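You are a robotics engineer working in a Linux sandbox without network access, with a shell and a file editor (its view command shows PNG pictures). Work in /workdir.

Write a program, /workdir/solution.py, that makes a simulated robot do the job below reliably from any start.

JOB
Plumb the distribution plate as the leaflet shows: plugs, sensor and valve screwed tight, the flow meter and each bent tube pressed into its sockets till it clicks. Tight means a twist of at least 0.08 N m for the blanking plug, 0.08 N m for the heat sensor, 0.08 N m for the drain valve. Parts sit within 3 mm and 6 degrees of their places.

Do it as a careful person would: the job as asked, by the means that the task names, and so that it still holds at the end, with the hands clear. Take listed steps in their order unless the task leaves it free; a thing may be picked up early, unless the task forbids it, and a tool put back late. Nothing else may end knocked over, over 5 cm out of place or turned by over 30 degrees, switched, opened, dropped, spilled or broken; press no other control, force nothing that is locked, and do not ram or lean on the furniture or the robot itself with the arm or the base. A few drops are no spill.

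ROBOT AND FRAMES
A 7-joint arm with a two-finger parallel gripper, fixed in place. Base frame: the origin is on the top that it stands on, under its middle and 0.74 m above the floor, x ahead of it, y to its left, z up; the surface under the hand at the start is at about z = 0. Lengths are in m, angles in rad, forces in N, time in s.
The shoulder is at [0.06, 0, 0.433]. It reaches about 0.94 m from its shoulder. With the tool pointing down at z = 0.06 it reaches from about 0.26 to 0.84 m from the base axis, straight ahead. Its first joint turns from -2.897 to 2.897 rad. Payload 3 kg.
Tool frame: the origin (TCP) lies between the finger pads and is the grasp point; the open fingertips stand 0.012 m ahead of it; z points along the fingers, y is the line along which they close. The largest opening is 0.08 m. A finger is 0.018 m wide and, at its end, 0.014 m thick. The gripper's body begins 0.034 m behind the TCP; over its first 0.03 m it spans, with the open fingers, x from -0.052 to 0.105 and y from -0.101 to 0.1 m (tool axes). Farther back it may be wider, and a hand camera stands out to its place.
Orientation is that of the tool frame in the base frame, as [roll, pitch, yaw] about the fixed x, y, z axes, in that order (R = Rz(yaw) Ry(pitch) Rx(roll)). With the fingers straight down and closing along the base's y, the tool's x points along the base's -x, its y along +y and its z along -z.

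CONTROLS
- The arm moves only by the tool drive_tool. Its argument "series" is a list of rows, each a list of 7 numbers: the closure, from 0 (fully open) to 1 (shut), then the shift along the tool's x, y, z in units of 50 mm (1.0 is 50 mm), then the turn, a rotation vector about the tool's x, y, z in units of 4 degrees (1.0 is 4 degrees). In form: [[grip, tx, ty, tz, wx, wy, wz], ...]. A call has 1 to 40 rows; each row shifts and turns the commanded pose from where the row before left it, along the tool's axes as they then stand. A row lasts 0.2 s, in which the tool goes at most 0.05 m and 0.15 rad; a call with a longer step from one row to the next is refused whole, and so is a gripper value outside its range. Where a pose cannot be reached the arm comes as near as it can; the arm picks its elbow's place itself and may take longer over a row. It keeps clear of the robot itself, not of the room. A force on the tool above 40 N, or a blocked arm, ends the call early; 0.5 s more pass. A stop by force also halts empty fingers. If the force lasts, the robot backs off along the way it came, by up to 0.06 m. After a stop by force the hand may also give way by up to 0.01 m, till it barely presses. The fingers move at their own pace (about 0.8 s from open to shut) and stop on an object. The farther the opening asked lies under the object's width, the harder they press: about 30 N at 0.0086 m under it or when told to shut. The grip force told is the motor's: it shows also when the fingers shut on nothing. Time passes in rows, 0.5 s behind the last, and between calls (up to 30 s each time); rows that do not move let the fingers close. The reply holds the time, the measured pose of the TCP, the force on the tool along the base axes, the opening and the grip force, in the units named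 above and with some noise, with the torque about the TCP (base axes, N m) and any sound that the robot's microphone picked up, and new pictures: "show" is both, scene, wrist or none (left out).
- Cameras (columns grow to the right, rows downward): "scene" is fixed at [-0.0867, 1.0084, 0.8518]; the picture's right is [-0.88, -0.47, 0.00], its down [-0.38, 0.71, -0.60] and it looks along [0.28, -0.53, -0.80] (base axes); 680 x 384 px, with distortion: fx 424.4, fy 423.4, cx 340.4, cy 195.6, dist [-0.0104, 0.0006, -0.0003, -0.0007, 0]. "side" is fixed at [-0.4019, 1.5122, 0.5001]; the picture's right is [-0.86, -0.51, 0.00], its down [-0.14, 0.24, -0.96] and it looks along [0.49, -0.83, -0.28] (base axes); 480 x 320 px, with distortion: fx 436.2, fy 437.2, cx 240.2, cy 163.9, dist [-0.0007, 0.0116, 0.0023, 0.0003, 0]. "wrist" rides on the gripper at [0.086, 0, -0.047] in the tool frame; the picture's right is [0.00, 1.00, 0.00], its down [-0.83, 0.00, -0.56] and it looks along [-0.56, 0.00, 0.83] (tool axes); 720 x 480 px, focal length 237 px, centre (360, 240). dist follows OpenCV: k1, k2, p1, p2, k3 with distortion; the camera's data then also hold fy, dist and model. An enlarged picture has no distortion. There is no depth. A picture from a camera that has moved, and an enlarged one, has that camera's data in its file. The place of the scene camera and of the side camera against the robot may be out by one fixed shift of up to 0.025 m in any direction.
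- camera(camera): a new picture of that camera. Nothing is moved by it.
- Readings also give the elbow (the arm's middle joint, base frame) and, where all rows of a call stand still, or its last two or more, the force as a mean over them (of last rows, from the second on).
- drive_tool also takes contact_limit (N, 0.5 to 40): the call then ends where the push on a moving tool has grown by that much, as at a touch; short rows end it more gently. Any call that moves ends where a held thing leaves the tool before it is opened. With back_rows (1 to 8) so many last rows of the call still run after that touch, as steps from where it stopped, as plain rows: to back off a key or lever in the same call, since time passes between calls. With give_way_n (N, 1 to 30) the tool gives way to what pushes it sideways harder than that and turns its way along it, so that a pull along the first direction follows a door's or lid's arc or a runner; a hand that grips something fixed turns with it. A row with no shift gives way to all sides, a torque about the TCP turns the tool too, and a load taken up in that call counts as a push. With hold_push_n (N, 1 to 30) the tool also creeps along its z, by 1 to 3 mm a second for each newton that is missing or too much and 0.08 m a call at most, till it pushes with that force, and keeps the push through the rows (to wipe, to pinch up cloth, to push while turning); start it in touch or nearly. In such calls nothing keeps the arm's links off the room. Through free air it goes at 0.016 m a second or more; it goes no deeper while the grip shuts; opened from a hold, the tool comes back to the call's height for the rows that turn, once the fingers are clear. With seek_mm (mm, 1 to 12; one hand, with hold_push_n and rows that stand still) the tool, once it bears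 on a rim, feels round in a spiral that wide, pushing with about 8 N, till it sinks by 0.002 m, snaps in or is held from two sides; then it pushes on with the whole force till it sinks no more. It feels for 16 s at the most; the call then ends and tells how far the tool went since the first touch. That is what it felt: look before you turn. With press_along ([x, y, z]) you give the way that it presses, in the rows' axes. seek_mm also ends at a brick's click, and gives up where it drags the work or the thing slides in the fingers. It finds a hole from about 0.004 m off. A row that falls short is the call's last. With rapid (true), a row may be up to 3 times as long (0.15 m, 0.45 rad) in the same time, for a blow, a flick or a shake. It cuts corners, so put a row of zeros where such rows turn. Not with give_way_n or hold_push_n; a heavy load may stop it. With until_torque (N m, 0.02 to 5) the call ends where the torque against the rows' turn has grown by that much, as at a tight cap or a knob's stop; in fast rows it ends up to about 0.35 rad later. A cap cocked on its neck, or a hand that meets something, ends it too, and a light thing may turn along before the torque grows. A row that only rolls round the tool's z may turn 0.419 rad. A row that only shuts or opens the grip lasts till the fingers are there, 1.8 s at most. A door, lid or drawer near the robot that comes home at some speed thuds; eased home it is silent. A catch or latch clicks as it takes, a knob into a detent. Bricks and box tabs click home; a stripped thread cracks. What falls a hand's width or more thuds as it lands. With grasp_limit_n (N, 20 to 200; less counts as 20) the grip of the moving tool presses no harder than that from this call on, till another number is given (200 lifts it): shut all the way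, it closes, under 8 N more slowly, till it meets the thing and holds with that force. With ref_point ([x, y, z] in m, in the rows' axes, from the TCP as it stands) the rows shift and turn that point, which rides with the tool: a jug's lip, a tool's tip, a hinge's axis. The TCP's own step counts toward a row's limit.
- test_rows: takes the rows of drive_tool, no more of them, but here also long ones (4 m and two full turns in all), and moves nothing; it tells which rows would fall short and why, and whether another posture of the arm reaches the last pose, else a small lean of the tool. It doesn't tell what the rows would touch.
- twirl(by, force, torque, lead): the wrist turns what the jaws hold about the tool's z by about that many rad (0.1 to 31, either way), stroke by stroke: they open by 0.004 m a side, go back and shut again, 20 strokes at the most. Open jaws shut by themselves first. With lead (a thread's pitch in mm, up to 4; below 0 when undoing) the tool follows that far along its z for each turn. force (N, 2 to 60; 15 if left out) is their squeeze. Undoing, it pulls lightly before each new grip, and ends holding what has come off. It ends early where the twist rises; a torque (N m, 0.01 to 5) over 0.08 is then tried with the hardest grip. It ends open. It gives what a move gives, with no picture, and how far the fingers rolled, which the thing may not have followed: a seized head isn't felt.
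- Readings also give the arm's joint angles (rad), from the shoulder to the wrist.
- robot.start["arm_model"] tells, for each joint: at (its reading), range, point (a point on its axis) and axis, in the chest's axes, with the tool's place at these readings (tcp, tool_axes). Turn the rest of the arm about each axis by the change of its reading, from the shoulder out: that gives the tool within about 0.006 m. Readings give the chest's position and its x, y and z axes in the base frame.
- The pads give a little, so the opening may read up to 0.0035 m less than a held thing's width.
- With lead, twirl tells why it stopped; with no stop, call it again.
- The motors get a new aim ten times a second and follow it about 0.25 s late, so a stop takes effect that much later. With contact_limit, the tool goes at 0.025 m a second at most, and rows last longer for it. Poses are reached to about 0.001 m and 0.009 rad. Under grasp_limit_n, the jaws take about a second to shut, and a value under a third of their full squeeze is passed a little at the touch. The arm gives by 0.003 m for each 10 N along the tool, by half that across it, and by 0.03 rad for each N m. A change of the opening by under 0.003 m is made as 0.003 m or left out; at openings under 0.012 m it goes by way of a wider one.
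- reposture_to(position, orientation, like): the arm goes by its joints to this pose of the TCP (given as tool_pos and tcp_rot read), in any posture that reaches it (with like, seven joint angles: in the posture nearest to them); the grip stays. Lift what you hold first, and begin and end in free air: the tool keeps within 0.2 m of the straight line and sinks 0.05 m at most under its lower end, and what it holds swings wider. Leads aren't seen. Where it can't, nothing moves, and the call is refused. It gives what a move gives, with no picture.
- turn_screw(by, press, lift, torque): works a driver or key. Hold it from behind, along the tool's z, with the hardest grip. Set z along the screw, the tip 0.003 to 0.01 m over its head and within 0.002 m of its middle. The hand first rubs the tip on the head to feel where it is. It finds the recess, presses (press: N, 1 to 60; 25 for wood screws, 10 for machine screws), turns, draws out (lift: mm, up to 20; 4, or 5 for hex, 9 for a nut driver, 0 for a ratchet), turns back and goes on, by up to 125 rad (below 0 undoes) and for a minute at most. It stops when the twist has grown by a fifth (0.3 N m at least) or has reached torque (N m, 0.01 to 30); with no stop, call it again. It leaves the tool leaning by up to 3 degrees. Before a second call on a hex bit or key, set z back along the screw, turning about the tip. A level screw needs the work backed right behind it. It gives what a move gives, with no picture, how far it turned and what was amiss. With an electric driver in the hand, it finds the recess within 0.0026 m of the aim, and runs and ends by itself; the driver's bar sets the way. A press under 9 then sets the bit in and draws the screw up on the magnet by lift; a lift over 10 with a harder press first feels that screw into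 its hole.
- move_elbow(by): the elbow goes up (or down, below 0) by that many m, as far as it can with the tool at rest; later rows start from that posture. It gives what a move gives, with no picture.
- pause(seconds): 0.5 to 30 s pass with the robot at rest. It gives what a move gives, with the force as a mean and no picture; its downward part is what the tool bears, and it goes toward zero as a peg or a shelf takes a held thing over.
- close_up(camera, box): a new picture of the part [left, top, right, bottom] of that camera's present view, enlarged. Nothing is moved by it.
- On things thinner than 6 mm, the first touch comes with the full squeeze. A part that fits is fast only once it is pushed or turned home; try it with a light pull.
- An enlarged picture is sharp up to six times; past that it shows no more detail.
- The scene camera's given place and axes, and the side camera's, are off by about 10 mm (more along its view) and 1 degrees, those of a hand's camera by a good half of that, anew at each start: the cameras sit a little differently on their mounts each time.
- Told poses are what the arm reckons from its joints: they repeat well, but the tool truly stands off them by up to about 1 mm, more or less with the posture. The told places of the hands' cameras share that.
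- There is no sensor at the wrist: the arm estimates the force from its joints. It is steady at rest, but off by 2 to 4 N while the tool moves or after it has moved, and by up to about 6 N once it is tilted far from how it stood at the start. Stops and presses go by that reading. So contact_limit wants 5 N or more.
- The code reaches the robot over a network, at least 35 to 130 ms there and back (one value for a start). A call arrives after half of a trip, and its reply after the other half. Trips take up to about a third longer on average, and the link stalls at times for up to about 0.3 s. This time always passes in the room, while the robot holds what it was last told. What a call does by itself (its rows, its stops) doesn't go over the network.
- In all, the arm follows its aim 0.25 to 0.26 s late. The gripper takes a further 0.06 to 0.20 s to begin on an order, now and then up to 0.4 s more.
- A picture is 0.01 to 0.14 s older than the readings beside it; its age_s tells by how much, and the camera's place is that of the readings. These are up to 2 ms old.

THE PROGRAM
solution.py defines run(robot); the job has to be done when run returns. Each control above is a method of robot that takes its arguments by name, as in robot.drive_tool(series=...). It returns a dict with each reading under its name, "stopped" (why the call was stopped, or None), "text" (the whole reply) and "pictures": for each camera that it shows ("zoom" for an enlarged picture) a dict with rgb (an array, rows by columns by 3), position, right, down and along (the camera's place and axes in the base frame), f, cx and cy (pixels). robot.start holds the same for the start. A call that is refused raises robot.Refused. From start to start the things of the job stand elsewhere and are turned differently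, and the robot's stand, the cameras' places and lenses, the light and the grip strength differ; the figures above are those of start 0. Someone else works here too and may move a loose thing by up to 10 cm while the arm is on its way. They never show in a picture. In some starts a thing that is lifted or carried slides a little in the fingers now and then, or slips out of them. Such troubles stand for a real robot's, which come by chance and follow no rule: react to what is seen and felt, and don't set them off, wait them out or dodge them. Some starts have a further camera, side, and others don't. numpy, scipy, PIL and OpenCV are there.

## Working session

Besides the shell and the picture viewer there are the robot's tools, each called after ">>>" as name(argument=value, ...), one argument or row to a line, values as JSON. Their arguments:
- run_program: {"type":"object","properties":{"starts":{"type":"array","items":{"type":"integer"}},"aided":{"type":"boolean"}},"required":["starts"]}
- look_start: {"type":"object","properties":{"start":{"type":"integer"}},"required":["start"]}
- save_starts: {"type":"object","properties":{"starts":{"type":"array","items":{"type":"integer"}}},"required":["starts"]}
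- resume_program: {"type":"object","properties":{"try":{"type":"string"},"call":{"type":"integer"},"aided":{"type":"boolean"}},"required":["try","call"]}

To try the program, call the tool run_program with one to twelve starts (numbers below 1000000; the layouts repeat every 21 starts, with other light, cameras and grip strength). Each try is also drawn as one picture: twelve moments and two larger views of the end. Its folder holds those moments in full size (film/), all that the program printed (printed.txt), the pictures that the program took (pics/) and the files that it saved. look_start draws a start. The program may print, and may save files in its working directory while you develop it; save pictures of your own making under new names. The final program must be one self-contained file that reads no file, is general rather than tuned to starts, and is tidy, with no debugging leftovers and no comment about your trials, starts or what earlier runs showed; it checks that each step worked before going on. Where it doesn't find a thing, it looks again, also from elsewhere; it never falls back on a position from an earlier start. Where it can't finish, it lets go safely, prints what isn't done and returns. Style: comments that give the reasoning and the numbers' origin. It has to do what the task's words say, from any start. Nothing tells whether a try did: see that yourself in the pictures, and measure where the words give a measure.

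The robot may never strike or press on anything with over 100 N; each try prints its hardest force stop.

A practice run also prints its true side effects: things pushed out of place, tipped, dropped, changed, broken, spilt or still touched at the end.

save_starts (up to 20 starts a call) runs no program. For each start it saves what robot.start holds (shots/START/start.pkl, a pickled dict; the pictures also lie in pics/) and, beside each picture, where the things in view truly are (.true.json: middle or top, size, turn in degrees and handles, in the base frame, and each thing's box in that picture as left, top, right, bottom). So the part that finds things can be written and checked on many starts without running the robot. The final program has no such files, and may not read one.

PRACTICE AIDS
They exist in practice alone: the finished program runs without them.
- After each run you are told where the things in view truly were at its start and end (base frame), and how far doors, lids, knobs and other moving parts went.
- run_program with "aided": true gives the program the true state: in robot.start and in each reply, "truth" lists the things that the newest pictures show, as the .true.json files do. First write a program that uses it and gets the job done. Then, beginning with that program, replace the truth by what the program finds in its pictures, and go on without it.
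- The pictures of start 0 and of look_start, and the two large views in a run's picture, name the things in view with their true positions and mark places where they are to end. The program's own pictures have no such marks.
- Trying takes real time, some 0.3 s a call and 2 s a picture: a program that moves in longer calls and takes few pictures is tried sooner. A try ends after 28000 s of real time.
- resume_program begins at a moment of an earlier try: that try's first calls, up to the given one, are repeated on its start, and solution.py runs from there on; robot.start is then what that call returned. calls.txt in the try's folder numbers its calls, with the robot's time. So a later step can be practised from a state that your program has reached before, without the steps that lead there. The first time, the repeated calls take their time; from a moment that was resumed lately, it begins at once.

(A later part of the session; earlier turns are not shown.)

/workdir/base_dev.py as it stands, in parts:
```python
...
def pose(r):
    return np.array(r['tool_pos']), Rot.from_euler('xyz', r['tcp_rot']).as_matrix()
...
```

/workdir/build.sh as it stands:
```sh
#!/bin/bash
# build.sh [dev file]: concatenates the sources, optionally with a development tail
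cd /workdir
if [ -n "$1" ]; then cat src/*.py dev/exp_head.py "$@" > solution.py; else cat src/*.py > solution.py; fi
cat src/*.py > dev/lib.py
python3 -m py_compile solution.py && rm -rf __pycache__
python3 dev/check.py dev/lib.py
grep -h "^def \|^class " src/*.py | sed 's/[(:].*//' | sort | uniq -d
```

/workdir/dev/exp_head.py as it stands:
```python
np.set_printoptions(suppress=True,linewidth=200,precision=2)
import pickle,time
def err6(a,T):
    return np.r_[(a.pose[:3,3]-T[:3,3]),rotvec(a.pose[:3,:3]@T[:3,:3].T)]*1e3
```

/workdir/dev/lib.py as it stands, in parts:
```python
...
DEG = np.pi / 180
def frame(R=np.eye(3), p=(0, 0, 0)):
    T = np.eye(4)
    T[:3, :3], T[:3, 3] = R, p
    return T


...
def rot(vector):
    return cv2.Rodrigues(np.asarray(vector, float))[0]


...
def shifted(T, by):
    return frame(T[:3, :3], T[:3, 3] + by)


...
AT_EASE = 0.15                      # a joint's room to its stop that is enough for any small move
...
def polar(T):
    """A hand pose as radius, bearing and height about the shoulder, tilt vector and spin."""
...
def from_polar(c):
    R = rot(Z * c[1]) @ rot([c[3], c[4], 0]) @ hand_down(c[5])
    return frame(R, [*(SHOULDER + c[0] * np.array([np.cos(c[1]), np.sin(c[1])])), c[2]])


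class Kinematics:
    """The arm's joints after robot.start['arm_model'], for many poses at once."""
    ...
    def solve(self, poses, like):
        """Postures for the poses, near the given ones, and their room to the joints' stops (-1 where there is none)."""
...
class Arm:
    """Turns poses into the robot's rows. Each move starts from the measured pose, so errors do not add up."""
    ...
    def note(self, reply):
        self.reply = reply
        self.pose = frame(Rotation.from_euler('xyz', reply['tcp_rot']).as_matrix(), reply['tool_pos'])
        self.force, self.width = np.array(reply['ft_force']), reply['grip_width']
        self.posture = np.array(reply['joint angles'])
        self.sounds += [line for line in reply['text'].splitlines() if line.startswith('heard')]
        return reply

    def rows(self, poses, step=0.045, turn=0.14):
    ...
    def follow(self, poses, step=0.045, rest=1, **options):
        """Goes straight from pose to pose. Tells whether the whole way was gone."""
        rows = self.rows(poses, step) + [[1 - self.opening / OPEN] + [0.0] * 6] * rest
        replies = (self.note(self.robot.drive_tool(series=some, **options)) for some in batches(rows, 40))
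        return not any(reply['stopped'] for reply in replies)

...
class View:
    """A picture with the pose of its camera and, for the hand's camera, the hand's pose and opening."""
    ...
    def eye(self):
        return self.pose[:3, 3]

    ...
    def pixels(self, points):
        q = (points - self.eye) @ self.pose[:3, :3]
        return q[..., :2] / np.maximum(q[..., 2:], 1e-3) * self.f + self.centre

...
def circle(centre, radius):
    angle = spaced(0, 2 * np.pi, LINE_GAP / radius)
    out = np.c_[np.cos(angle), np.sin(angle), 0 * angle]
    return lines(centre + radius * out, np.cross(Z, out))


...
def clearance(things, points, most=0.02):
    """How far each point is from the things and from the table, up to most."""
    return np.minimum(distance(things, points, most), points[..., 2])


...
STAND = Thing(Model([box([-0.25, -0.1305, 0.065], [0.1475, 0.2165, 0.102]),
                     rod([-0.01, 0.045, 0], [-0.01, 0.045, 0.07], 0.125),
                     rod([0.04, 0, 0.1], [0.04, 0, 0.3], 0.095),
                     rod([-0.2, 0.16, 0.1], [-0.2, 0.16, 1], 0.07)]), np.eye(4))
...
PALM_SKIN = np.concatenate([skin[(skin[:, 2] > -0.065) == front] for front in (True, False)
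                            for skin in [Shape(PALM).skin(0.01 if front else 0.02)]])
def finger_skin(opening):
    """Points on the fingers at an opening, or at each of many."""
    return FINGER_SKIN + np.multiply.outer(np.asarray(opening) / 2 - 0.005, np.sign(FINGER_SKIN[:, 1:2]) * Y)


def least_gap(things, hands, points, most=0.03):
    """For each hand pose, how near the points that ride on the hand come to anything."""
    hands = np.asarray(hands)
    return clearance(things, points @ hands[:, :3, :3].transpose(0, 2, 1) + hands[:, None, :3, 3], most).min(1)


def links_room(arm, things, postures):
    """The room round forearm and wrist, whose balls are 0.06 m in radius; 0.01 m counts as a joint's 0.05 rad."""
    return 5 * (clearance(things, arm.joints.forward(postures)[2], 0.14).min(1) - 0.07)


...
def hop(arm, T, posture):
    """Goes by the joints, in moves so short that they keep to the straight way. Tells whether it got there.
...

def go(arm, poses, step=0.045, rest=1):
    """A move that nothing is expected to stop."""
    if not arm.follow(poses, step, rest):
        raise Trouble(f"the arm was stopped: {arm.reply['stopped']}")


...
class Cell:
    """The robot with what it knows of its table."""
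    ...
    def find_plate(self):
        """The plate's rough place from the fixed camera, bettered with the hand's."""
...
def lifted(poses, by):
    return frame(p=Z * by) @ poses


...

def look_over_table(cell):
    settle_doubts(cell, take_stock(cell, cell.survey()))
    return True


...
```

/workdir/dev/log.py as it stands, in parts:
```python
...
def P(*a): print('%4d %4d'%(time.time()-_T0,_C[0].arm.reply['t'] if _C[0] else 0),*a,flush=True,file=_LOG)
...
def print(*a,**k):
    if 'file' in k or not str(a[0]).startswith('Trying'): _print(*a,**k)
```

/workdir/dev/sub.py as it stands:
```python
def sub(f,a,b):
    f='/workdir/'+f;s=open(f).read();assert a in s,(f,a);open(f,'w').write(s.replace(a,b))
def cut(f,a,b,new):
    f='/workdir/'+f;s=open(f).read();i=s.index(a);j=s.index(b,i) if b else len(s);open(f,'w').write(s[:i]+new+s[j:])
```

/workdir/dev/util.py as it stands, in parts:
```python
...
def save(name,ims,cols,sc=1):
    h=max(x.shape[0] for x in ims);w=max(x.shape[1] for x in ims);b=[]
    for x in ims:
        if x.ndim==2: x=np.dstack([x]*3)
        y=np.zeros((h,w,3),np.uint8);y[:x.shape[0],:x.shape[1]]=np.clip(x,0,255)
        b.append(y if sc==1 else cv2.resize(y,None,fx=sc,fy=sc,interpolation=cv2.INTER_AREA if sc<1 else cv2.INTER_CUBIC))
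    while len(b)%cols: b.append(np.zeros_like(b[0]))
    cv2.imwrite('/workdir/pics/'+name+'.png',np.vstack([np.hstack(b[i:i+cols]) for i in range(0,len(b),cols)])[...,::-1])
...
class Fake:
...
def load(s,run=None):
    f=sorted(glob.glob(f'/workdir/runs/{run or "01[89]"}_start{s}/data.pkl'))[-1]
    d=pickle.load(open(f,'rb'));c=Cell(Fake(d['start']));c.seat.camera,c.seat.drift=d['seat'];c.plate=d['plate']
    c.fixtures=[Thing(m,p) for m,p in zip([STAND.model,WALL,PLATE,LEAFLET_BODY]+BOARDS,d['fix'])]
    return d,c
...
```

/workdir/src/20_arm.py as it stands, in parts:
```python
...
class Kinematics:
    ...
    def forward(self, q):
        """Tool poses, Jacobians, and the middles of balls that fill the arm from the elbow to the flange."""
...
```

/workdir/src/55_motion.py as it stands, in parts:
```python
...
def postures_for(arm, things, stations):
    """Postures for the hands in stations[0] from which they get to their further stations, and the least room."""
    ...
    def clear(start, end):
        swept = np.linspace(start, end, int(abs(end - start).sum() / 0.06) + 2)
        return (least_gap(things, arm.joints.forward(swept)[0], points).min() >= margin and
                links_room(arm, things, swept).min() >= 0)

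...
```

```bash
cd /workdir/dev; cat > y1.py <<'E'
import os;os.environ['OMP_NUM_THREADS']=os.environ['OPENBLAS_NUM_THREADS']='1'
from util import *
def start(s): return pickle.load(open(f'/workdir/shots/{s}/start.pkl','rb'))
if __name__=='__main__':
  for s in sorted(int(x) for x in os.listdir('/workdir/shots')):
    st=start(s);a=Arm(Fake(st));pts=np.r_[PALM_SKIN,finger_skin(a.width)]
    print(s,s%21,a.pose[:3,3],polar(a.pose),a.posture,'gap %.3f'%least_gap([STAND],[a.pose],pts,.2)[0],'links %.2f'%links_room(a,[STAND],a.posture[None])[0])
E
python3 y1.py
```

```text
0 0 [0.33 0.36 0.28] [ 0.45  0.93  0.28  0.    0.   -0.93] [ 0.9  -0.03  0.02  2.57  0.    0.61  0.93] gap 0.200 links 0.35
1 1 [0.16 0.51 0.34] [ 0.52  1.37  0.34  0.    0.01 -1.38] [1.38 0.04 0.   2.28 0.   0.82 1.38] gap 0.200 links 0.35
2 2 [0.21 0.37 0.34] [ 0.4   1.18  0.34 -0.    0.   -1.18] [ 1.16 -0.29  0.02  2.66  0.01  0.78  1.18] gap 0.200 links 0.35
3 3 [0.46 0.16 0.29] [ 0.43  0.39  0.29 -0.   -0.   -0.39] [ 0.35 -0.12  0.04  2.62  0.01  0.65  0.38] gap 0.200 links 0.35
4 4 [0.5  0.26 0.26] [ 0.51  0.54  0.26 -0.    0.   -0.54] [0.54 0.15 0.   2.37 0.   0.63 0.54] gap 0.200 links 0.35
5 5 [ 0.19 -0.51  0.35] [ 0.53 -1.32  0.35 -0.   -0.    1.31] [-1.31  0.04 -0.    2.23  0.    0.87 -1.32] gap 0.200 links 0.35
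6 6 [0.19 0.45 0.3 ] [ 0.46  1.28  0.3   0.   -0.   -1.29] [ 1.25 -0.04  0.03  2.5   0.    0.68  1.28] gap 0.200 links 0.35
7 7 [0.21 0.36 0.26] [ 0.39  1.19  0.26  0.   -0.   -1.19] [ 1.15 -0.15  0.04  2.75  0.01  0.54  1.18] gap 0.183 links 0.35
8 8 [0.51 0.02 0.29] [ 0.45  0.05  0.29 -0.   -0.   -0.05] [ 0.05 -0.06  0.    2.54  0.    0.66  0.05] gap 0.200 links 0.35
9 9 [-0.    0.47  0.3 ] [ 0.48  1.7   0.3   0.   -0.   -1.7 ] [ 1.69 -0.02  0.01  2.46  0.    0.69  1.7 ] gap 0.200 links 0.35
10 10 [ 0.48 -0.08  0.32] [ 0.43 -0.18  0.32  0.    0.    0.18] [ 0.31 -0.21 -0.5   2.61 -0.15  0.72 -0.07] gap 0.200 links 0.35
11 11 [0.36 0.26 0.36] [ 0.4   0.72  0.36  0.   -0.   -0.72] [ 0.7  -0.36  0.02  2.65  0.01  0.85  0.71] gap 0.200 links 0.35
12 12 [0.24 0.36 0.29] [ 0.4   1.1   0.29 -0.    0.   -1.11] [ 1.07 -0.2   0.04  2.71  0.01  0.63  1.1 ] gap 0.200 links 0.35
13 13 [ 0.54 -0.15  0.28] [ 0.5  -0.3   0.28 -0.   -0.    0.3 ] [-1.12  0.14  0.81  2.38 -0.17  0.67 -0.18] gap 0.200 links 0.35
14 14 [ 0.2  -0.34  0.34] [ 0.37 -1.18  0.34  0.    0.    1.18] [-1.18 -0.4   0.    2.75  0.    0.79 -1.18] gap 0.199 links 0.35
15 15 [ 0.45 -0.17  0.29] [ 0.43 -0.42  0.29 -0.    0.    0.42] [-0.38 -0.12 -0.04  2.62 -0.01  0.64 -0.41] gap 0.200 links 0.35
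16 16 [ 0.46 -0.2   0.27] [ 0.44 -0.47  0.27 -0.   -0.    0.47] [-0.46 -0.02 -0.01  2.58  0.    0.58 -0.47] gap 0.200 links 0.35
17 17 [ 0.4  -0.29  0.32] [ 0.45 -0.69  0.32  0.    0.    0.69] [-0.67 -0.12 -0.02  2.54 -0.    0.73 -0.69] gap 0.200 links 0.35
18 18 [-0.07  0.4   0.36] [ 0.42  1.87  0.36 -0.   -0.   -1.87] [ 1.39 -0.3   0.48  2.57  0.18  0.84  1.73] gap 0.113 links -0.03
19 19 [0.12 0.38 0.34] [ 0.38  1.41  0.34  0.   -0.   -1.41] [ 1.37 -0.36  0.04  2.71  0.02  0.79  1.39] gap 0.200 links 0.35
20 20 [0.48 0.04 0.36] [ 0.43  0.1   0.36  0.   -0.   -0.1 ] [ 0.06 -0.26  0.03  2.57  0.01  0.84  0.09] gap 0.200 links 0.35
21 0 [0.21 0.39 0.33] [ 0.41  1.2   0.33  0.   -0.   -1.2 ] [ 1.16 -0.24  0.04  2.63  0.01  0.75  1.19] gap 0.200 links 0.35
22 1 [0.36 0.27 0.36] [ 0.41  0.74  0.36 -0.   -0.   -0.74] [ 0.69 -0.32  0.04  2.62  0.02  0.84  0.72] gap 0.200 links 0.35
23 2 [ 0.48 -0.    0.3 ] [ 0.43 -0.    0.3  -0.   -0.    0.  ] [ 0.05 -0.14 -0.05  2.62 -0.01  0.66  0.01] gap 0.200 links 0.35
24 3 [0.46 0.17 0.35] [ 0.43  0.4   0.35  0.    0.   -0.41] [ 0.37 -0.23  0.03  2.55  0.01  0.82  0.4 ] gap 0.200 links 0.35
25 4 [0.32 0.44 0.31] [ 0.51  1.03  0.31  0.   -0.   -1.03] [1.03 0.07 0.   2.32 0.   0.76 1.03] gap 0.200 links 0.35
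26 5 [ 0.25 -0.33  0.33] [ 0.38 -1.05  0.33 -0.    0.    1.05] [-1.04 -0.36 -0.02  2.75 -0.01  0.76 -1.05] gap 0.200 links 0.35
27 6 [0.37 0.31 0.29] [ 0.44  0.78  0.29  0.   -0.   -0.78] [ 0.75 -0.07  0.04  2.58  0.01  0.63  0.78] gap 0.200 links 0.35
28 7 [0.21 0.35 0.34] [ 0.38  1.18  0.34  0.   -0.   -1.18] [ 1.16 -0.36  0.02  2.72  0.01  0.78  1.17] gap 0.200 links 0.35
29 8 [0.35 0.31 0.28] [ 0.43  0.82  0.28 -0.    0.   -0.82] [ 0.77 -0.09  0.06  2.63  0.01  0.59  0.81] gap 0.200 links 0.35
30 9 [0.42 0.26 0.35] [ 0.45  0.63  0.35  0.   -0.   -0.63] [ 0.61 -0.19  0.02  2.52  0.01  0.82  0.63] gap 0.200 links 0.35
31 10 [ 0.18 -0.38  0.33] [ 0.39 -1.27  0.33 -0.   -0.    1.27] [-1.27 -0.31 -0.    2.69 -0.    0.76 -1.27] gap 0.200 links 0.35
32 11 [ 0.41 -0.18  0.31] [ 0.39 -0.49  0.31 -0.   -0.    0.49] [-0.49 -0.28  0.    2.71  0.    0.71 -0.49] gap 0.200 links 0.35
33 12 [ 0.46 -0.16  0.32] [ 0.43 -0.39  0.32  0.    0.    0.39] [ 0.34 -0.24 -0.74  2.59 -0.24  0.74 -0.21] gap 0.200 links 0.35
34 13 [ 0.46 -0.14  0.28] [ 0.42 -0.34  0.28  0.   -0.    0.34] [-0.3  -0.11 -0.04  2.64 -0.01  0.6  -0.33] gap 0.200 links 0.35
35 14 [ 0.32 -0.27  0.35] [ 0.38 -0.79  0.35 -0.   -0.    0.79] [-0.79 -0.41 -0.01  2.72 -0.    0.84 -0.79] gap 0.200 links 0.35
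36 15 [ 0.19 -0.48  0.35] [ 0.5  -1.3   0.35  0.    0.    1.3 ] [-1.29 -0.03 -0.01  2.34  0.    0.83 -1.3 ] gap 0.200 links 0.35
37 16 [ 0.46 -0.14  0.3 ] [ 0.43 -0.34  0.3  -0.   -0.    0.34] [ 0.46 -0.21 -0.82  2.61 -0.24  0.69 -0.16] gap 0.200 links 0.35
38 17 [ 0.29 -0.39  0.28] [ 0.45 -1.03  0.28 -0.   -0.    1.03] [-1.02 -0.04 -0.01  2.55 -0.    0.63 -1.03] gap 0.200 links 0.35
39 18 [0.12 0.47 0.31] [ 0.47  1.45  0.31  0.   -0.   -1.45] [ 1.39 -0.04  0.06  2.46  0.    0.72  1.45] gap 0.200 links 0.35
85 1 [-0.09  0.32  0.3 ] [ 0.36  1.99  0.3   0.    0.   -1.99] [ 0.86 -0.88  1.23  2.76  0.98  1.05  1.28] gap 0.044 links -0.61
1001 14 [ 0.43 -0.22  0.35] [ 0.43 -0.53  0.35 -0.   -0.    0.53] [ 0.26 -0.33 -0.8   2.54 -0.31  0.86 -0.3 ] gap 0.200 links 0.35
1002 15 [ 0.48 -0.04  0.31] [ 0.43 -0.09  0.31 -0.   -0.    0.09] [ 0.13 -0.17 -0.23  2.62 -0.06  0.7  -0.04] gap 0.200 links 0.35
1003 16 [ 0.35 -0.34  0.26] [ 0.44 -0.86  0.26  0.    0.    0.86] [-0.84 -0.   -0.02  2.58  0.    0.56 -0.85] gap 0.200 links 0.35
1004 17 [0.43 0.07 0.33] [ 0.38  0.18  0.33  0.   -0.   -0.18] [ 0.17 -0.36  0.01  2.73  0.01  0.76  0.18] gap 0.200 links 0.35
1005 18 [0.43 0.36 0.33] [ 0.52  0.77  0.33  0.   -0.   -0.77] [0.76 0.03 0.01 2.3  0.   0.81 0.78] gap 0.200 links 0.35
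1006 19 [-0.08  0.33  0.33] [ 0.36  1.99  0.33 -0.   -0.   -1.99] [ 0.91 -0.91  1.11  2.73  0.89  1.13  1.32] gap 0.045 links -0.56
1007 20 [0.44 0.31 0.28] [ 0.49  0.68  0.28 -0.    0.   -0.68] [0.68 0.06 0.   2.44 0.   0.64 0.68] gap 0.200 links 0.35
1008 0 [0.5  0.18 0.34] [ 0.47  0.39  0.34  0.   -0.   -0.39] [ 0.34 -0.1   0.04  2.45  0.01  0.79  0.38] gap 0.200 links 0.35
1009 1 [0.5  0.26 0.25] [ 0.51  0.54  0.25 -0.   -0.   -0.54] [ 0.53  0.17  0.01  2.37 -0.    0.6   0.54] gap 0.200 links 0.35
1010 2 [0.46 0.15 0.26] [ 0.43  0.36  0.26  0.    0.   -0.36] [ 0.34 -0.03  0.02  2.63  0.    0.54  0.36] gap 0.200 links 0.35
1011 3 [0.48 0.29 0.33] [ 0.51  0.6   0.33 -0.    0.   -0.6 ] [0.6  0.02 0.   2.32 0.   0.81 0.6 ] gap 0.200 links 0.35
1012 4 [0.03 0.41 0.29] [ 0.41  1.63  0.29  0.    0.   -1.64] [ 0.98 -0.21  0.68  2.68  0.22  0.63  1.47] gap 0.188 links 0.28
1013 5 [ 0.48 -0.02  0.29] [ 0.42 -0.04  0.29  0.    0.    0.04] [ 0.12 -0.13 -0.16  2.63 -0.04  0.65 -0.01] gap 0.200 links 0.35
1014 6 [0.16 0.49 0.27] [ 0.5   1.37  0.27  0.   -0.   -1.37] [ 1.34  0.13  0.03  2.39 -0.01  0.63  1.38] gap 0.200 links 0.35
1015 7 [0.46 0.16 0.3 ] [ 0.43  0.38  0.3  -0.    0.   -0.38] [ 0.34 -0.14  0.04  2.61  0.01  0.67  0.38] gap 0.200 links 0.35
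1016 8 [ 0.53 -0.09  0.26] [ 0.47 -0.19  0.26  0.    0.    0.19] [-0.86  0.1   0.66  2.48 -0.11  0.58 -0.11] gap 0.200 links 0.35
1017 9 [0.45 0.23 0.34] [ 0.45  0.53  0.34 -0.    0.   -0.53] [ 0.47 -0.17  0.06  2.52  0.02  0.8   0.52] gap 0.200 links 0.35
1018 10 [ 0.41 -0.35  0.28] [ 0.49 -0.77  0.28 -0.    0.    0.77] [-0.73  0.09 -0.04  2.41  0.01  0.65 -0.78] gap 0.200 links 0.35
1019 11 [ 0.44 -0.2   0.25] [ 0.43 -0.48  0.25 -0.   -0.    0.48] [-0.48 -0.02 -0.    2.63  0.    0.53 -0.48] gap 0.200 links 0.35
```

```bash
cd /workdir/dev; sed -n 38,62p ../src/20_arm.py; cat > y2.py <<'E'
from y1 import *
ims=[]
for s in 85,1006,18:
    st=start(s);a=Arm(Fake(st));B=a.joints.forward(a.posture[None])[2][0]
    print(s,st['elbow']);print(np.c_[B,clearance([STAND],B,.3)].T)
    for cam in 'scene','side':
        if cam not in st['pictures']: continue
        p=st['pictures'][cam];v=View(p,frame(np.c_[p['right'],p['down'],p['along']],p['position']));im=p['rgb'].copy()
        for z in np.arange(.1,1.01,.1):
            u=v.pixels(np.array([-.2,.16,z]));cv2.circle(im,tuple(u.astype(int).tolist()),2,(255,0,0),-1)
        for b in B: cv2.circle(im,tuple(v.pixels(b).astype(int).tolist()),3,(0,255,0),-1)
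        ims.append(im)
save('m',ims,2)
E
python3 y2.py
```

```text
        self.points = np.array(model['point']) + chest
        self.low, self.high = np.array(model['range']).T
        self.tool = frame(np.array(model['tool_axes']).T, np.array(model['tcp']) + chest)

    def forward(self, q):
        """Tool poses, Jacobians, and the middles of balls that fill the arm from the elbow to the flange."""
        R, p = np.tile(np.eye(3), (len(q), 1, 1)), np.zeros((len(q), 3))
        axes, points = [], []
        for i in range(7):
            axes.append(R @ self.axes[i])
            points.append(R @ self.points[i] + p)
            R = R @ Rotation.from_rotvec(np.outer(q[:, i] - self.at[i], self.axes[i])).as_matrix()
            p = points[-1] - R @ self.points[i]
        T = np.tile(np.eye(4), (len(q), 1, 1))
        T[:, :3, :3], T[:, :3, 3] = R @ self.tool[:3, :3], R @ self.tool[:3, 3] + p
        J = np.stack([np.c_[np.cross(a, T[:, :3, 3] - b), a] for a, b in zip(axes, points)], 2)
        elbow, wrist, flange = points[3], points[4], points[6]
        return T, J, np.stack([elbow, wrist - 0.2 * axes[4], wrist - 0.12 * axes[4] + 0.045 * axes[5], wrist,
                               wrist + 0.065 * axes[5], flange - 0.05 * axes[6], flange - 0.14 * axes[6]], 1)

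    def seeds(self, poses, ahead):
        """Rough postures for the poses, made from one for a hand straight ahead."""
        c = np.array([polar(T) for T in poses])
        q = ahead + np.outer(c[:, 1], np.eye(7)[0])
        middle = (self.low[6] + self.high[6]) / 2
85 [-0.145, -0.121, 0.6569]
[[-0.15 -0.16 -0.18 -0.11 -0.17 -0.09 -0.08]
 [-0.12  0.07  0.15  0.24  0.26  0.32  0.32]
 [ 0.66  0.61  0.57  0.51  0.51  0.45  0.54]
 [ 0.22  0.03 -0.05  0.05  0.03  0.13  0.13]]
1006 [-0.1361, -0.1331, 0.6571]
[[-0.14 -0.15 -0.18 -0.11 -0.17 -0.08 -0.08]
 [-0.13  0.06  0.15  0.24  0.26  0.33  0.33]
 [ 0.66  0.63  0.59  0.54  0.54  0.48  0.57]
 [ 0.23  0.04 -0.04  0.05  0.03  0.13  0.13]]
18 [0.018, -0.0162, 0.7568]
[[ 0.02 -0.03 -0.08 -0.05 -0.12 -0.07 -0.07]
 [-0.02  0.17  0.22  0.32  0.31  0.41  0.41]
 [ 0.76  0.69  0.64  0.56  0.56  0.51  0.6 ]
 [ 0.21  0.1   0.06  0.15  0.1   0.21  0.21]]
```

View /workdir/pics/m.png

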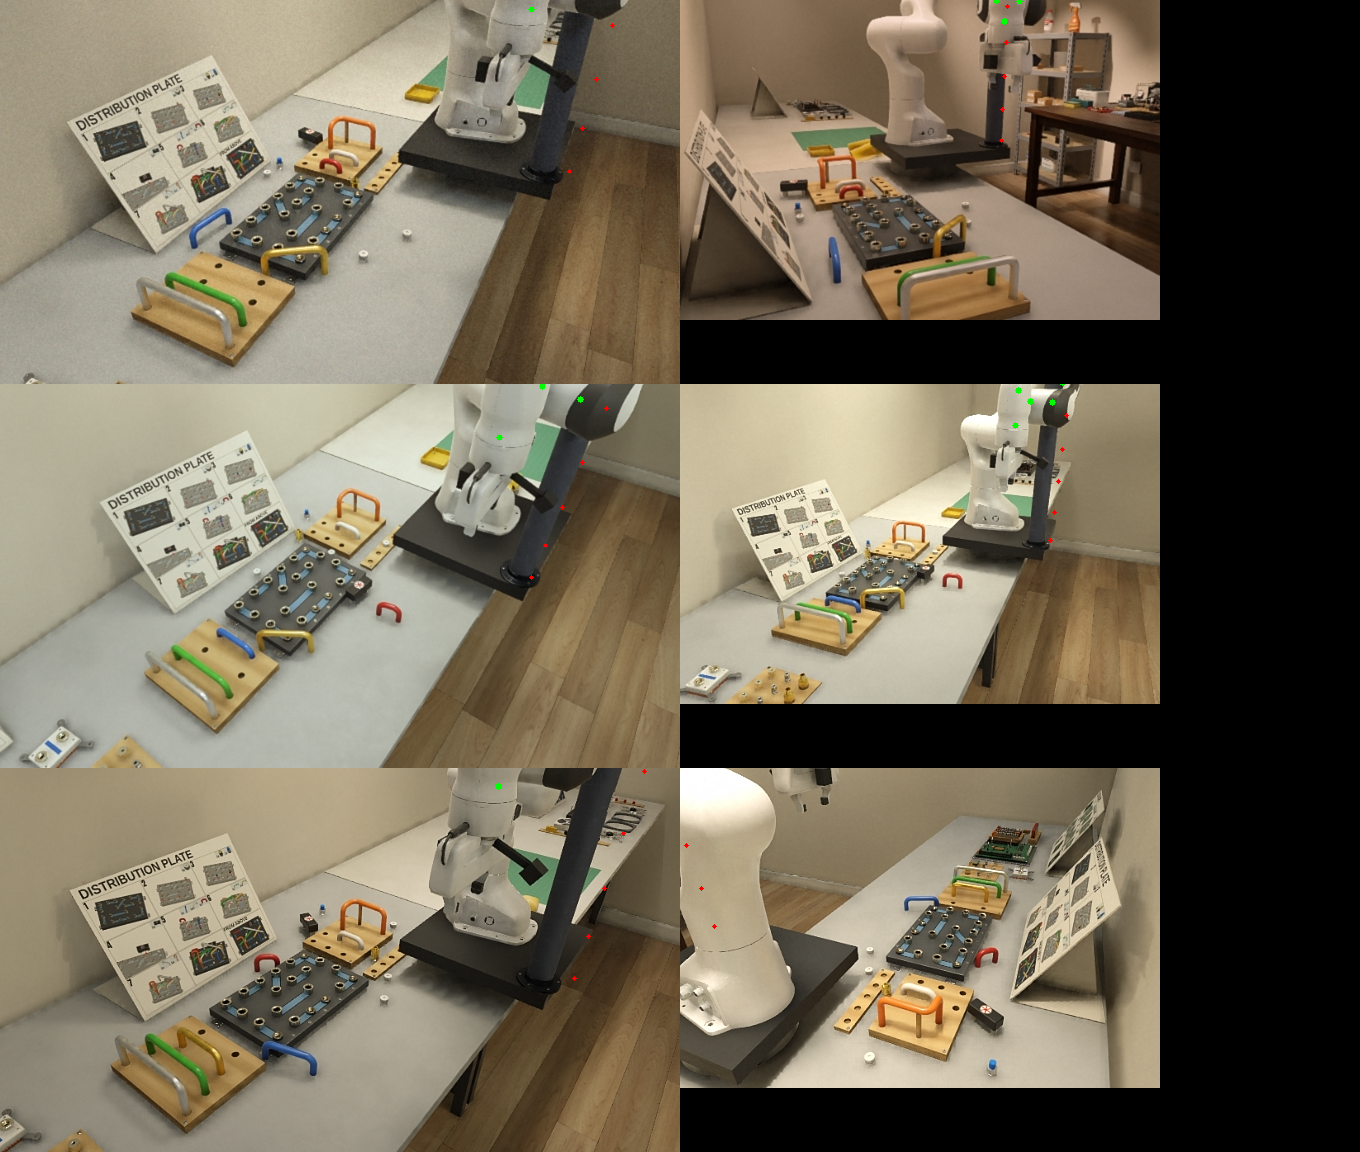

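```bash
cd /workdir/dev; cat > /tmp/ed.py <<'E'
from sub import *
sub('src/55_motion.py','''def go(arm, poses''','''def leave_mast(arm):
    """Swings the arm toward the front if it starts far round, where no way would count as clear of the mast."""
    turn = polar(arm.pose)[1] - 1.2         # up to this bearing the links are well away from it
    postures = arm.posture - np.outer(np.arange(1, 5) * turn / 4, np.eye(7)[0])
    poses = arm.joints.forward(postures)[0]
    if links_room(arm, [STAND], arm.posture[None])[0] < AT_EASE and not hop(arm, poses[-1], postures[-1]):
        go(arm, poses)


def go(arm, poses''')
sub('src/80_work.py','''def look_over_table(cell):
''','''def look_over_table(cell):
    leave_mast(cell.arm)
''')
E
PYTHONPATH=. python3 /tmp/ed.py; cd ..; ./build.sh; cd dev; cat > y3.py <<'E'
from y1 import *
import lib
class Kin:
    class Refused(Exception): pass
    def __init__(s,st): s.start=st;s.K=Kinematics(st);s.q=np.array(st['joint angles']);s.log=[]
    def T(s): return s.K.forward(s.q[None])[0][0]
    def reply(s):
        T=s.T();return {'tool_pos':T[:3,3],'tcp_rot':Rotation.from_matrix(T[:3,:3]).as_euler('xyz'),'ft_force':[0,0,0],'grip_width':.08,'joint angles':s.q,'text':'','stopped':None}
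    def camera(s,camera): return {'pictures':s.start['pictures']}
    def test_rows(s,series): return {'text':''}
    def drive_tool(s,series,**k):
        T=s.T()
        for r in series:
            T=T@frame(rot(np.array(r[4:])*4*DEG),np.array(r[1:4])*.05);s.q=s.K.solve(T[None],s.q)[0][0]
        s.log.append('r');return s.reply()
    def reposture_to(s,position,orientation,like): s.q=np.array(like);s.log.append('h');return s.reply()
class Done(Exception): pass
def one(s):
    st=start(s);r=Kin(st);c=Cell(r)
    def snap(corners): raise Done
    c.snap_box=snap;l0=links_room(c.arm,[STAND],c.arm.posture[None])[0]
    try: leave_mast(c.arm);l1=links_room(c.arm,[STAND],c.arm.posture[None])[0];c.find_plate()
    except Done: res='ok'
    except Exception as e: res='FAIL %r'%e
    return '%d %s %s links %.2f>%.2f plate %s %d'%(s,res,''.join(r.log),l0,l1,c.plate[:2,3],np.arctan2(c.plate[1,0],c.plate[0,0])/DEG)
if __name__=='__main__':
  for r in pmap(one,sorted(int(x) for x in os.listdir('/workdir/shots'))): print(r,flush=True)
E
time python3 y3.py
```

```text
0 ok h links 0.35>0.35 plate [0.27 0.45] -90
1 ok h links 0.35>0.35 plate [0.31 0.48] -90
2 ok h links 0.35>0.35 plate [0.52 0.11] -135
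3 ok h links 0.35>0.35 plate [0.25 0.45] -90
4 ok h links 0.35>0.35 plate [0.3  0.36] -90
5 ok h links 0.35>0.35 plate [ 0.49 -0.3 ] -178
6 ok h links 0.35>0.35 plate [0.26 0.44] -90
7 ok h links 0.35>0.35 plate [0.45 0.08] -134
8 ok h links 0.35>0.35 plate [0.49 0.14] -135
9 ok h links 0.35>0.35 plate [0.27 0.44] -90
10 ok h links 0.35>0.35 plate [ 0.43 -0.3 ] 180
11 ok h links 0.35>0.35 plate [0.43 0.15] -136
12 ok h links 0.35>0.35 plate [0.46 0.07] -135
13 ok h links 0.35>0.35 plate [ 0.44 -0.26] 179
14 ok h links 0.35>0.35 plate [ 0.46 -0.28] 180
15 ok h links 0.35>0.35 plate [ 0.47 -0.28] 180
16 ok h links 0.35>0.35 plate [ 0.46 -0.26] 180
17 ok h links 0.35>0.35 plate [ 0.42 -0.25] 180
18 ok hh links -0.03>0.35 plate [0.29 0.48] -90
19 ok h links 0.35>0.35 plate [0.3  0.44] -90
20 ok h links 0.35>0.35 plate [0.52 0.12] -135
21 ok h links 0.35>0.35 plate [0.25 0.47] -90
22 ok h links 0.35>0.35 plate [0.28 0.45] -90
23 ok h links 0.35>0.35 plate [0.51 0.13] -135
24 ok h links 0.35>0.35 plate [0.28 0.47] -90
25 ok h links 0.35>0.35 plate [0.27 0.35] -90
26 ok h links 0.35>0.35 plate [ 0.48 -0.28] 180
27 ok h links 0.35>0.35 plate [0.27 0.42] -90
28 ok h links 0.35>0.35 plate [0.46 0.08] -135
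29 ok h links 0.35>0.35 plate [0.51 0.13] -135
30 ok h links 0.35>0.35 plate [0.27 0.46] -90
31 ok h links 0.35>0.35 plate [ 0.44 -0.27] 180
32 ok h links 0.35>0.35 plate [0.44 0.15] -135
33 ok h links 0.35>0.35 plate [0.48 0.12] -135
34 ok h links 0.35>0.35 plate [ 0.4 -0.3] 180
35 ok h links 0.35>0.35 plate [ 0.5  -0.26] 180
36 ok h links 0.35>0.35 plate [ 0.47 -0.26] 180
37 ok h links 0.35>0.35 plate [ 0.44 -0.28] 180
38 ok h links 0.35>0.35 plate [ 0.44 -0.26] 180
39 ok h links 0.35>0.35 plate [0.28 0.46] -90
85 FAIL Trouble('there is no clear way to a pose') h links -0.61>-0.18 plate [0.26 0.48] -89
1001 ok h links 0.35>0.35 plate [ 0.44 -0.26] 180
1002 ok h links 0.35>0.35 plate [ 0.44 -0.28] 180
1003 ok h links 0.35>0.35 plate [ 0.46 -0.27] 179
1004 ok h links 0.35>0.35 plate [ 0.46 -0.26] 180
1005 ok h links 0.35>0.35 plate [0.28 0.44] -90
1006 FAIL Trouble('there is no clear way to a pose') h links -0.56>-0.11 plate [0.27 0.45] -90
1007 ok h links 0.35>0.35 plate [0.49 0.15] -135
1008 ok h links 0.35>0.35 plate [0.3  0.47] -90
1009 ok h links 0.35>0.35 plate [0.27 0.45] -90
1010 ok h links 0.35>0.35 plate [0.51 0.13] -136
1011 ok h links 0.35>0.35 plate [0.26 0.46] -90
1012 ok h links 0.28>0.28 plate [0.27 0.37] -90
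1013 ok h links 0.35>0.35 plate [ 0.47 -0.27] 180
1014 ok h links 0.35>0.35 plate [0.28 0.41] -91
1015 ok h links 0.35>0.35 plate [0.45 0.05] -135
1016 ok hh links 0.35>0.35 plate [0.47 0.13] -135
1017 ok h links 0.35>0.35 plate [0.29 0.43] -90
1018 ok h links 0.35>0.35 plate [ 0.45 -0.31] 180
1019 ok rh links 0.35>0.35 plate [0.47 0.13] -135
real	0m10.665s
user	0m19.216s
sys	0m1.047s
```

```bash
cd /workdir/dev; cat > /tmp/ed.py <<'E'
from sub import *
cut('src/55_motion.py','''def leave_mast(arm):''','''def go(arm, poses''','''def leave_mast(arm):
    """Unfolds the arm toward the front if it starts so near the mast that no way would count as clear."""
    if links_room(arm, [STAND], arm.posture[None])[0] < AT_EASE:
        hand = from_polar([0.42, 1.2, 0.34, 0, 0, -1.2])        # higher than the leaflet, and short of it
        if not hop(arm, hand, postures_for(arm, [STAND], [[hand]])[0][0]):
            go(arm, [hand])


''')
E
PYTHONPATH=. python3 /tmp/ed.py; cd ..; ./build.sh; cd dev; cat > y4.py <<'E'
from y3 import *
for s in 85,1006,18:
    a=Arm(Fake(start(s)));hand=from_polar([0.42, 1.2, 0.34, 0, 0, -1.2]);q=postures_for(a,[STAND],[[hand]])[0][0]
    sw=np.linspace(a.posture,q,10);T=a.joints.forward(sw)[0];print(s,q,links_room(a,[STAND],sw),least_gap([STAND],T,np.r_[PALM_SKIN,finger_skin(.08)],.2),T[:,2,3])
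    print(one(s))
E
python3 y4.py; cat > /tmp/o.py <<'E'
USE_CACHE=False
def run(robot):
    c=Cell(robot);P(c.arm.posture,c.arm.pose[:3,3]);leave_mast(c.arm);P(c.arm.posture,c.arm.pose[:3,3],c.arm.force);c.find_plate();P('plate',c.plate[:3,3],c.arm.posture)
E
cd ..; ./build.sh dev/log.py /tmp/o.py
```

```text
85 [ 1.2  -0.25  0.    2.6  -0.    0.79  1.2 ] [-0.61 -0.5  -0.36 -0.2  -0.03  0.16  0.35  0.35  0.35  0.35] [0.04 0.06 0.09 0.12 0.15 0.18 0.2  0.2  0.2  0.2 ] [0.3  0.33 0.35 0.37 0.38 0.38 0.38 0.37 0.36 0.34]
85 ok hhh links -0.61>0.35 plate [0.26 0.48] -89
1006 [ 1.2  -0.25  0.    2.6   0.    0.79  1.2 ] [-0.56 -0.46 -0.32 -0.16  0.01  0.19  0.35  0.35  0.35  0.35] [0.05 0.07 0.1  0.13 0.15 0.18 0.2  0.2  0.2  0.2 ] [0.33 0.36 0.37 0.39 0.39 0.39 0.39 0.38 0.36 0.34]
1006 ok hh links -0.56>0.35 plate [0.27 0.45] -90
18 [ 1.2  -0.25 -0.    2.6  -0.    0.79  1.2 ] [-0.03  0.08  0.19  0.3   0.35  0.35  0.35  0.35  0.35  0.35] [0.11 0.14 0.17 0.19 0.2  0.2  0.2  0.2  0.2  0.2 ] [0.36 0.35 0.35 0.35 0.35 0.35 0.35 0.35 0.34 0.34]
18 ok hh links -0.03>0.35 plate [0.29 0.48] -90
```

>>> run_program(
  starts=[85,1006,18],
  aided=true,
)

```text
start 85: the program crashed; ended at 2 s after 5 calls; force stops 0; side effects: none; picture: runs/046_start85/film.png
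truly, at the start (base frame, m): blanking plug middle [0.101, 0.494, 0.008], turned 131.0 degrees; blanking plug middle [0.451, 0.322, 0.008], turned -56.0 degrees; blanking plug middle [0.05, 0.39, 0.008], turned 41.0 degrees; heat sensor middle [0.449, 0.27, 0.014], turned -168.0 degrees; drain valve middle [0.226, 0.284, 0.019], turned -118.0 degrees; flow meter middle [0.439, 0.13, 0.022], turned 166.0 degrees; red bent tube middle [0.31, 0.25, 0.029], turned 0.0 degrees; white bent tube middle [0.3, 0.2, 0.03], turned -45.0 degrees; blue bent tube middle [0.422, 0.57, 0.025], turned -7.0 degrees; gold bent tube middle [0.195, 0.596, 0.037], turned -171.0 degrees; green bent tube middle [0.28, 0.757, 0.04], turned -18.0 degrees; orange bent tube middle [0.316, 0.124, 0.051], turned -90.0 degrees; silver bent tube middle [0.281, 0.804, 0.052], turned 34.0 degrees
truly, at the end (base frame, m): blanking plug middle [0.101, 0.494, 0.008], turned 131.0 degrees; blanking plug middle [0.451, 0.322, 0.008], turned -56.0 degrees; blanking plug middle [0.05, 0.39, 0.008], turned 41.0 degrees; heat sensor middle [0.449, 0.27, 0.014], turned -168.0 degrees; drain valve middle [0.226, 0.284, 0.019], turned -118.0 degrees; flow meter middle [0.439, 0.13, 0.022], turned 166.0 degrees; red bent tube middle [0.31, 0.25, 0.029], turned 0.0 degrees; white bent tube middle [0.3, 0.2, 0.03], turned -45.0 degrees; blue bent tube middle [0.422, 0.57, 0.025], turned -7.0 degrees; gold bent tube middle [0.195, 0.596, 0.037], turned -171.0 degrees; green bent tube middle [0.28, 0.757, 0.04], turned -18.0 degrees; orange bent tube middle [0.316, 0.124, 0.051], turned -90.0 degrees; silver bent tube middle [0.281, 0.804, 0.052], turned 34.0 degrees
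Traceback (most recent call last):
  File "solution.py", line 2709, in run
    c=Cell(robot);P(c.arm.posture,c.arm.pose[:3,3]);leave_mast(c.arm);P(c.arm.posture,c.arm.pose[:3,3],c.arm.force);c.find_plate();P('plate',c.plate[:3,3],c.arm.posture)
                                                                                                                    ~~~~~~~~~~~~^^
  File "solution.py", line 1579, in find_plate
    for view in self.tour([(0, -0.02, 0, 0.4)]):
                ~~~~~~~~~^^^^^^^^^^^^^^^^^^^^^^
  File "solution.py", line 1568, in tour
    travel(self.arm, hands[np.argmin(abs(spins - spin) + 1.5 * abs(slants - 20 * DEG))], self.things())
    ~~~~~~^^^^^^^^^^^^^^^^^^^^^^^^^^^^^^^^^^^^^^^^^^^^^^^^^^^^^^^^^^^^^^^^^^^^^^^^^^^^^^^^^^^^^^^^^^^^^
  File "solution.py", line 1458, in travel
    raise Trouble('there is no clear way to a pose')
<run_path>.Trouble: there is no clear way to a pose

start 1006: the program crashed; ended at 2 s after 5 calls; force stops 0; side effects: none; picture: runs/046_start1006/film.png
truly, at the start (base frame, m): blanking plug middle [0.41, 0.456, 0.008], turned 160.0 degrees; blanking plug middle [0.295, 0.284, 0.008], turned -104.0 degrees; blanking plug middle [0.19, 0.17, 0.013], turned 90.0 degrees; heat sensor middle [0.457, 0.19, 0.014], turned -173.0 degrees; drain valve middle [0.41, 0.283, 0.019], turned -156.0 degrees; flow meter middle [0.149, 0.365, 0.021], turned 83.0 degrees; red bent tube middle [0.053, 0.38, 0.025], turned 10.0 degrees; white bent tube middle [0.3, 0.2, 0.03], turned -45.0 degrees; blue bent tube middle [0.28, 0.66, 0.029], turned -90.0 degrees; gold bent tube middle [0.189, 0.593, 0.037], turned -173.0 degrees; green bent tube middle [0.28, 0.757, 0.04], turned -18.0 degrees; orange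 bent tube middle [0.316, 0.124, 0.051], turned -90.0 degrees; silver bent tube middle [0.281, 0.804, 0.052], turned 34.0 degrees
truly, at the end (base frame, m): blanking plug middle [0.41, 0.456, 0.008], turned 160.0 degrees; blanking plug middle [0.295, 0.284, 0.008], turned -104.0 degrees; blanking plug middle [0.19, 0.17, 0.013], turned 90.0 degrees; heat sensor middle [0.457, 0.19, 0.014], turned -173.0 degrees; drain valve middle [0.41, 0.283, 0.019], turned -156.0 degrees; flow meter middle [0.149, 0.365, 0.021], turned 83.0 degrees; red bent tube middle [0.053, 0.38, 0.025], turned 10.0 degrees; white bent tube middle [0.3, 0.2, 0.03], turned -45.0 degrees; blue bent tube middle [0.28, 0.66, 0.029], turned -90.0 degrees; gold bent tube middle [0.189, 0.593, 0.037], turned -173.0 degrees; green bent tube middle [0.28, 0.757, 0.04], turned -18.0 degrees; orange bent tube middle [0.316, 0.124, 0.051], turned -90.0 degrees; silver bent tube middle [0.281, 0.804, 0.052], turned 34.0 degrees
Traceback (most recent call last):
  File "solution.py", line 2709, in run
    c=Cell(robot);P(c.arm.posture,c.arm.pose[:3,3]);leave_mast(c.arm);P(c.arm.posture,c.arm.pose[:3,3],c.arm.force);c.find_plate();P('plate',c.plate[:3,3],c.arm.posture)
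                                                                                                                    ~~~~~~~~~~~~^^
  File "solution.py", line 1579, in find_plate
    for view in self.tour([(0, -0.02, 0, 0.4)]):
                ~~~~~~~~~^^^^^^^^^^^^^^^^^^^^^^
  File "solution.py", line 1568, in tour
    travel(self.arm, hands[np.argmin(abs(spins - spin) + 1.5 * abs(slants - 20 * DEG))], self.things())
    ~~~~~~^^^^^^^^^^^^^^^^^^^^^^^^^^^^^^^^^^^^^^^^^^^^^^^^^^^^^^^^^^^^^^^^^^^^^^^^^^^^^^^^^^^^^^^^^^^^^
  File "solution.py", line 1458, in travel
    raise Trouble('there is no clear way to a pose')
<run_path>.Trouble: there is no clear way to a pose

start 18: the program ran to its end; ended at 5 s after 4 calls; force stops 0; side effects: none; picture: runs/046_start18/film.png
truly, at the start (base frame, m): blanking plug middle [0.109, 0.327, 0.008], turned 91.0 degrees; blanking plug middle [0.277, 0.027, 0.008], turned -138.0 degrees; blanking plug middle [0.15, 0.25, 0.008], turned -20.0 degrees; heat sensor middle [0.486, 0.09, 0.014], turned -32.0 degrees; drain valve middle [0.226, 0.194, 0.019], turned -11.0 degrees; flow meter middle [0.447, 0.196, 0.021], turned -27.0 degrees; red bent tube middle [0.403, 0.402, 0.025], turned -135.0 degrees; white bent tube middle [0.3, 0.2, 0.03], turned -45.0 degrees; blue bent tube middle [0.141, 0.605, 0.028], turned 108.0 degrees; gold bent tube middle [0.272, 0.709, 0.041], turned -27.0 degrees; green bent tube middle [0.28, 0.757, 0.04], turned -18.0 degrees; orange bent tube middle [0.316, 0.124, 0.051], turned -90.0 degrees; silver bent tube middle [0.281, 0.804, 0.052], turned 34.0 degrees
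truly, at the end (base frame, m): blanking plug middle [0.109, 0.327, 0.008], turned 91.0 degrees; blanking plug middle [0.277, 0.027, 0.008], turned -138.0 degrees; blanking plug middle [0.15, 0.25, 0.008], turned -20.0 degrees; heat sensor middle [0.486, 0.09, 0.014], turned -32.0 degrees; drain valve middle [0.226, 0.194, 0.019], turned -11.0 degrees; flow meter middle [0.447, 0.196, 0.021], turned -27.0 degrees; red bent tube middle [0.403, 0.402, 0.025], turned -135.0 degrees; white bent tube middle [0.3, 0.2, 0.03], turned -45.0 degrees; blue bent tube middle [0.141, 0.605, 0.028], turned 108.0 degrees; gold bent tube middle [0.272, 0.709, 0.041], turned -27.0 degrees; green bent tube middle [0.28, 0.757, 0.04], turned -18.0 degrees; orange bent tube middle [0.316, 0.124, 0.051], turned -90.0 degrees; silver bent tube middle [0.281, 0.804, 0.052], turned 34.0 degrees; leaflet middle [0.569, 0.5, 0.133], turned -87.0 degrees
```

```bash
cd /workdir; for s in 85 1006 18; do cut -c1-330 runs/046_start$s/log.txt | head -12; cat runs/046_start$s/calls.txt; done
```

```text
   0    0 [ 0.86 -0.88  1.23  2.76  0.98  1.05  1.28] [-0.09  0.32  0.3 ]
   2    0    REFUSED 0 reposture_to it found no way there; nothing moved
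   2    0    REFUSED 0 reposture_to it found no way there; nothing moved
   2    0    REFUSED 0 reposture_to it found no way there; nothing moved
   2    0    NOHOP 0 [ 0.42  1.2   0.34  0.    0.   -1.2 ] [ 1.2  -0.25  0.    2.6  -0.    0.79  1.2 ] [ 0.86 -0.88  1.23  2.76  0.98  1.05  1.28]
   4    2 [ 0.58 -1.3   1.29  2.73  1.21  1.43  0.97] [-0.03  0.34  0.31] [ 0.2 -0.9  0.8]
   6    2    NOWAY 2 [ 0.35  1.84  0.31  0.   -0.   -1.84] [ 0.46  1.2   0.33  0.    0.   -0.02] [ 0.58 -1.3   1.29  2.73  1.21  1.43  0.97]
   6    2    NOWAY 2 [ 0.35  1.84  0.31  0.   -0.   -1.84] [0.42 1.84 0.24 0.   0.   0.79] [ 0.58 -1.3   1.29  2.73  1.21  1.43  0.97]
   6    2    NOWAY 2 [ 0.35  1.84  0.31  0.   -0.   -1.84] [0.42 1.2  0.24 0.   0.   0.79] [ 0.58 -1.3   1.29  2.73  1.21  1.43  0.97]
   7    2    NOWAY 2 [ 0.35  1.84  0.31  0.   -0.   -1.84] [0.42 1.84 0.38 0.   0.   0.79] [ 0.58 -1.3   1.29  2.73  1.21  1.43  0.97]
   7    2    NOWAY 2 [ 0.35  1.84  0.31  0.   -0.   -1.84] [0.42 1.2  0.38 0.   0.   0.79] [ 0.58 -1.3   1.29  2.73  1.21  1.43  0.97]
   7    2    NOWAY 2 [ 0.35  1.84  0.31  0.   -0.   -1.84] [ 0.46  1.2   0.33  0.    0.   -0.02] [ 0.58 -1.3   1.29  2.73  1.21  1.43  0.97]
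1 2.1 s drive_tool
2 2.1 s camera
   0    0 [ 0.91 -0.91  1.11  2.73  0.89  1.13  1.32] [-0.08  0.33  0.33]
   2    0    REFUSED 0 reposture_to it found no way there; nothing moved
   5    0    REFUSED 0 reposture_to it found no way there; nothing moved
   6    0    REFUSED 0 reposture_to it found no way there; nothing moved
   6    0    NOHOP 0 [ 0.42  1.2   0.34  0.    0.   -1.2 ] [ 1.2  -0.25  0.    2.6   0.    0.79  1.2 ] [ 0.91 -0.91  1.11  2.73  0.89  1.13  1.32]
   8    2 [ 0.45 -1.55  1.23  2.69  1.25  1.71  0.87] [-0.02  0.34  0.33] [ 0.3 -0.5  1.4]
   9    2    NOWAY 2 [ 0.35  1.8   0.33  0.   -0.   -1.8 ] [ 0.44  1.18  0.33  0.    0.   -0.02] [ 0.45 -1.55  1.23  2.69  1.25  1.71  0.87]
  10    2    NOWAY 2 [ 0.35  1.8   0.33  0.   -0.   -1.8 ] [0.42 1.8  0.24 0.   0.   0.79] [ 0.45 -1.55  1.23  2.69  1.25  1.71  0.87]
  10    2    NOWAY 2 [ 0.35  1.8   0.33  0.   -0.   -1.8 ] [0.42 1.18 0.24 0.   0.   0.79] [ 0.45 -1.55  1.23  2.69  1.25  1.71  0.87]
  10    2    NOWAY 2 [ 0.35  1.8   0.33  0.   -0.   -1.8 ] [0.42 1.8  0.38 0.   0.   0.79] [ 0.45 -1.55  1.23  2.69  1.25  1.71  0.87]
  11    2    NOWAY 2 [ 0.35  1.8   0.33  0.   -0.   -1.8 ] [0.42 1.18 0.38 0.   0.   0.79] [ 0.45 -1.55  1.23  2.69  1.25  1.71  0.87]
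  11    2    NOWAY 2 [ 0.35  1.8   0.33  0.   -0.   -1.8 ] [ 0.44  1.18  0.33  0.    0.   -0.02] [ 0.45 -1.55  1.23  2.69  1.25  1.71  0.87]
1 2.3 s drive_tool
2 2.4 s camera
   0    0 [ 1.39 -0.3   0.48  2.57  0.18  0.84  1.73] [-0.07  0.4   0.36]
   3    2 [ 1.23 -0.25 -0.02  2.6  -0.01  0.79  1.2 ] [0.21 0.39 0.34] [-1.5 -0.9 -1.2]
   9    5 plate [0.27 0.46 0.  ] [ 1.19 -0.09 -0.02  2.46 -0.01  0.76  0.03]
1 2.4 s reposture_to
2 2.6 s camera
3 5.2 s reposture_to
4 5.4 s close_up
```

```bash
cd /workdir; cat > /tmp/o.py <<'E'
USE_CACHE=False
def run(robot):
    c=Cell(robot);a=c.arm;P(a.posture,a.pose[:3,3])
    def test(name,poses):
        P(name,robot.test_rows(series=a.rows(poses,.03,.14))['text'][:420].replace('\n',' | '))
    T=a.pose;hand=from_polar([0.42, 1.2, 0.34, 0, 0, -1.2])
    test('up.3',[lifted(T,.3)]);test('out',[shifted(T,Y*.2)]);test('fwd',[hand])
    test('up.15 fwd',[lifted(T,.15),lifted(hand,.15)]);test('up.3 fwd',[lifted(T,.3),lifted(hand,.3)]);test('out fwd',[shifted(T,Y*.2),shifted(hand,Y*.1)])
    for cam in 'scene','side':
        try: robot.close_up(camera=cam,box=[380,0,680,220] if cam=='scene' else [200,0,440,180])
        except Exception as e: P(e)
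    r=a.note(robot.move_elbow(by=.2));P('elbow',r['elbow'],a.posture,r['text'][:200].replace('\n',' | '))
    test('fwd',[hand]);robot.camera(camera='scene')
    P(a.follow([lifted(a.pose,.25)]),a.posture,a.pose[:3,3],a.reply['elbow']);robot.camera(camera='scene');robot.camera(camera='side')
    test('fwd',[lifted(hand,.25)])
    P(hop(a,hand,postures_for(a,[STAND],[[hand]])[0][0]),a.posture);robot.camera(camera='side')
E
./build.sh dev/log.py /tmp/o.py
```

```text
(no output)
```

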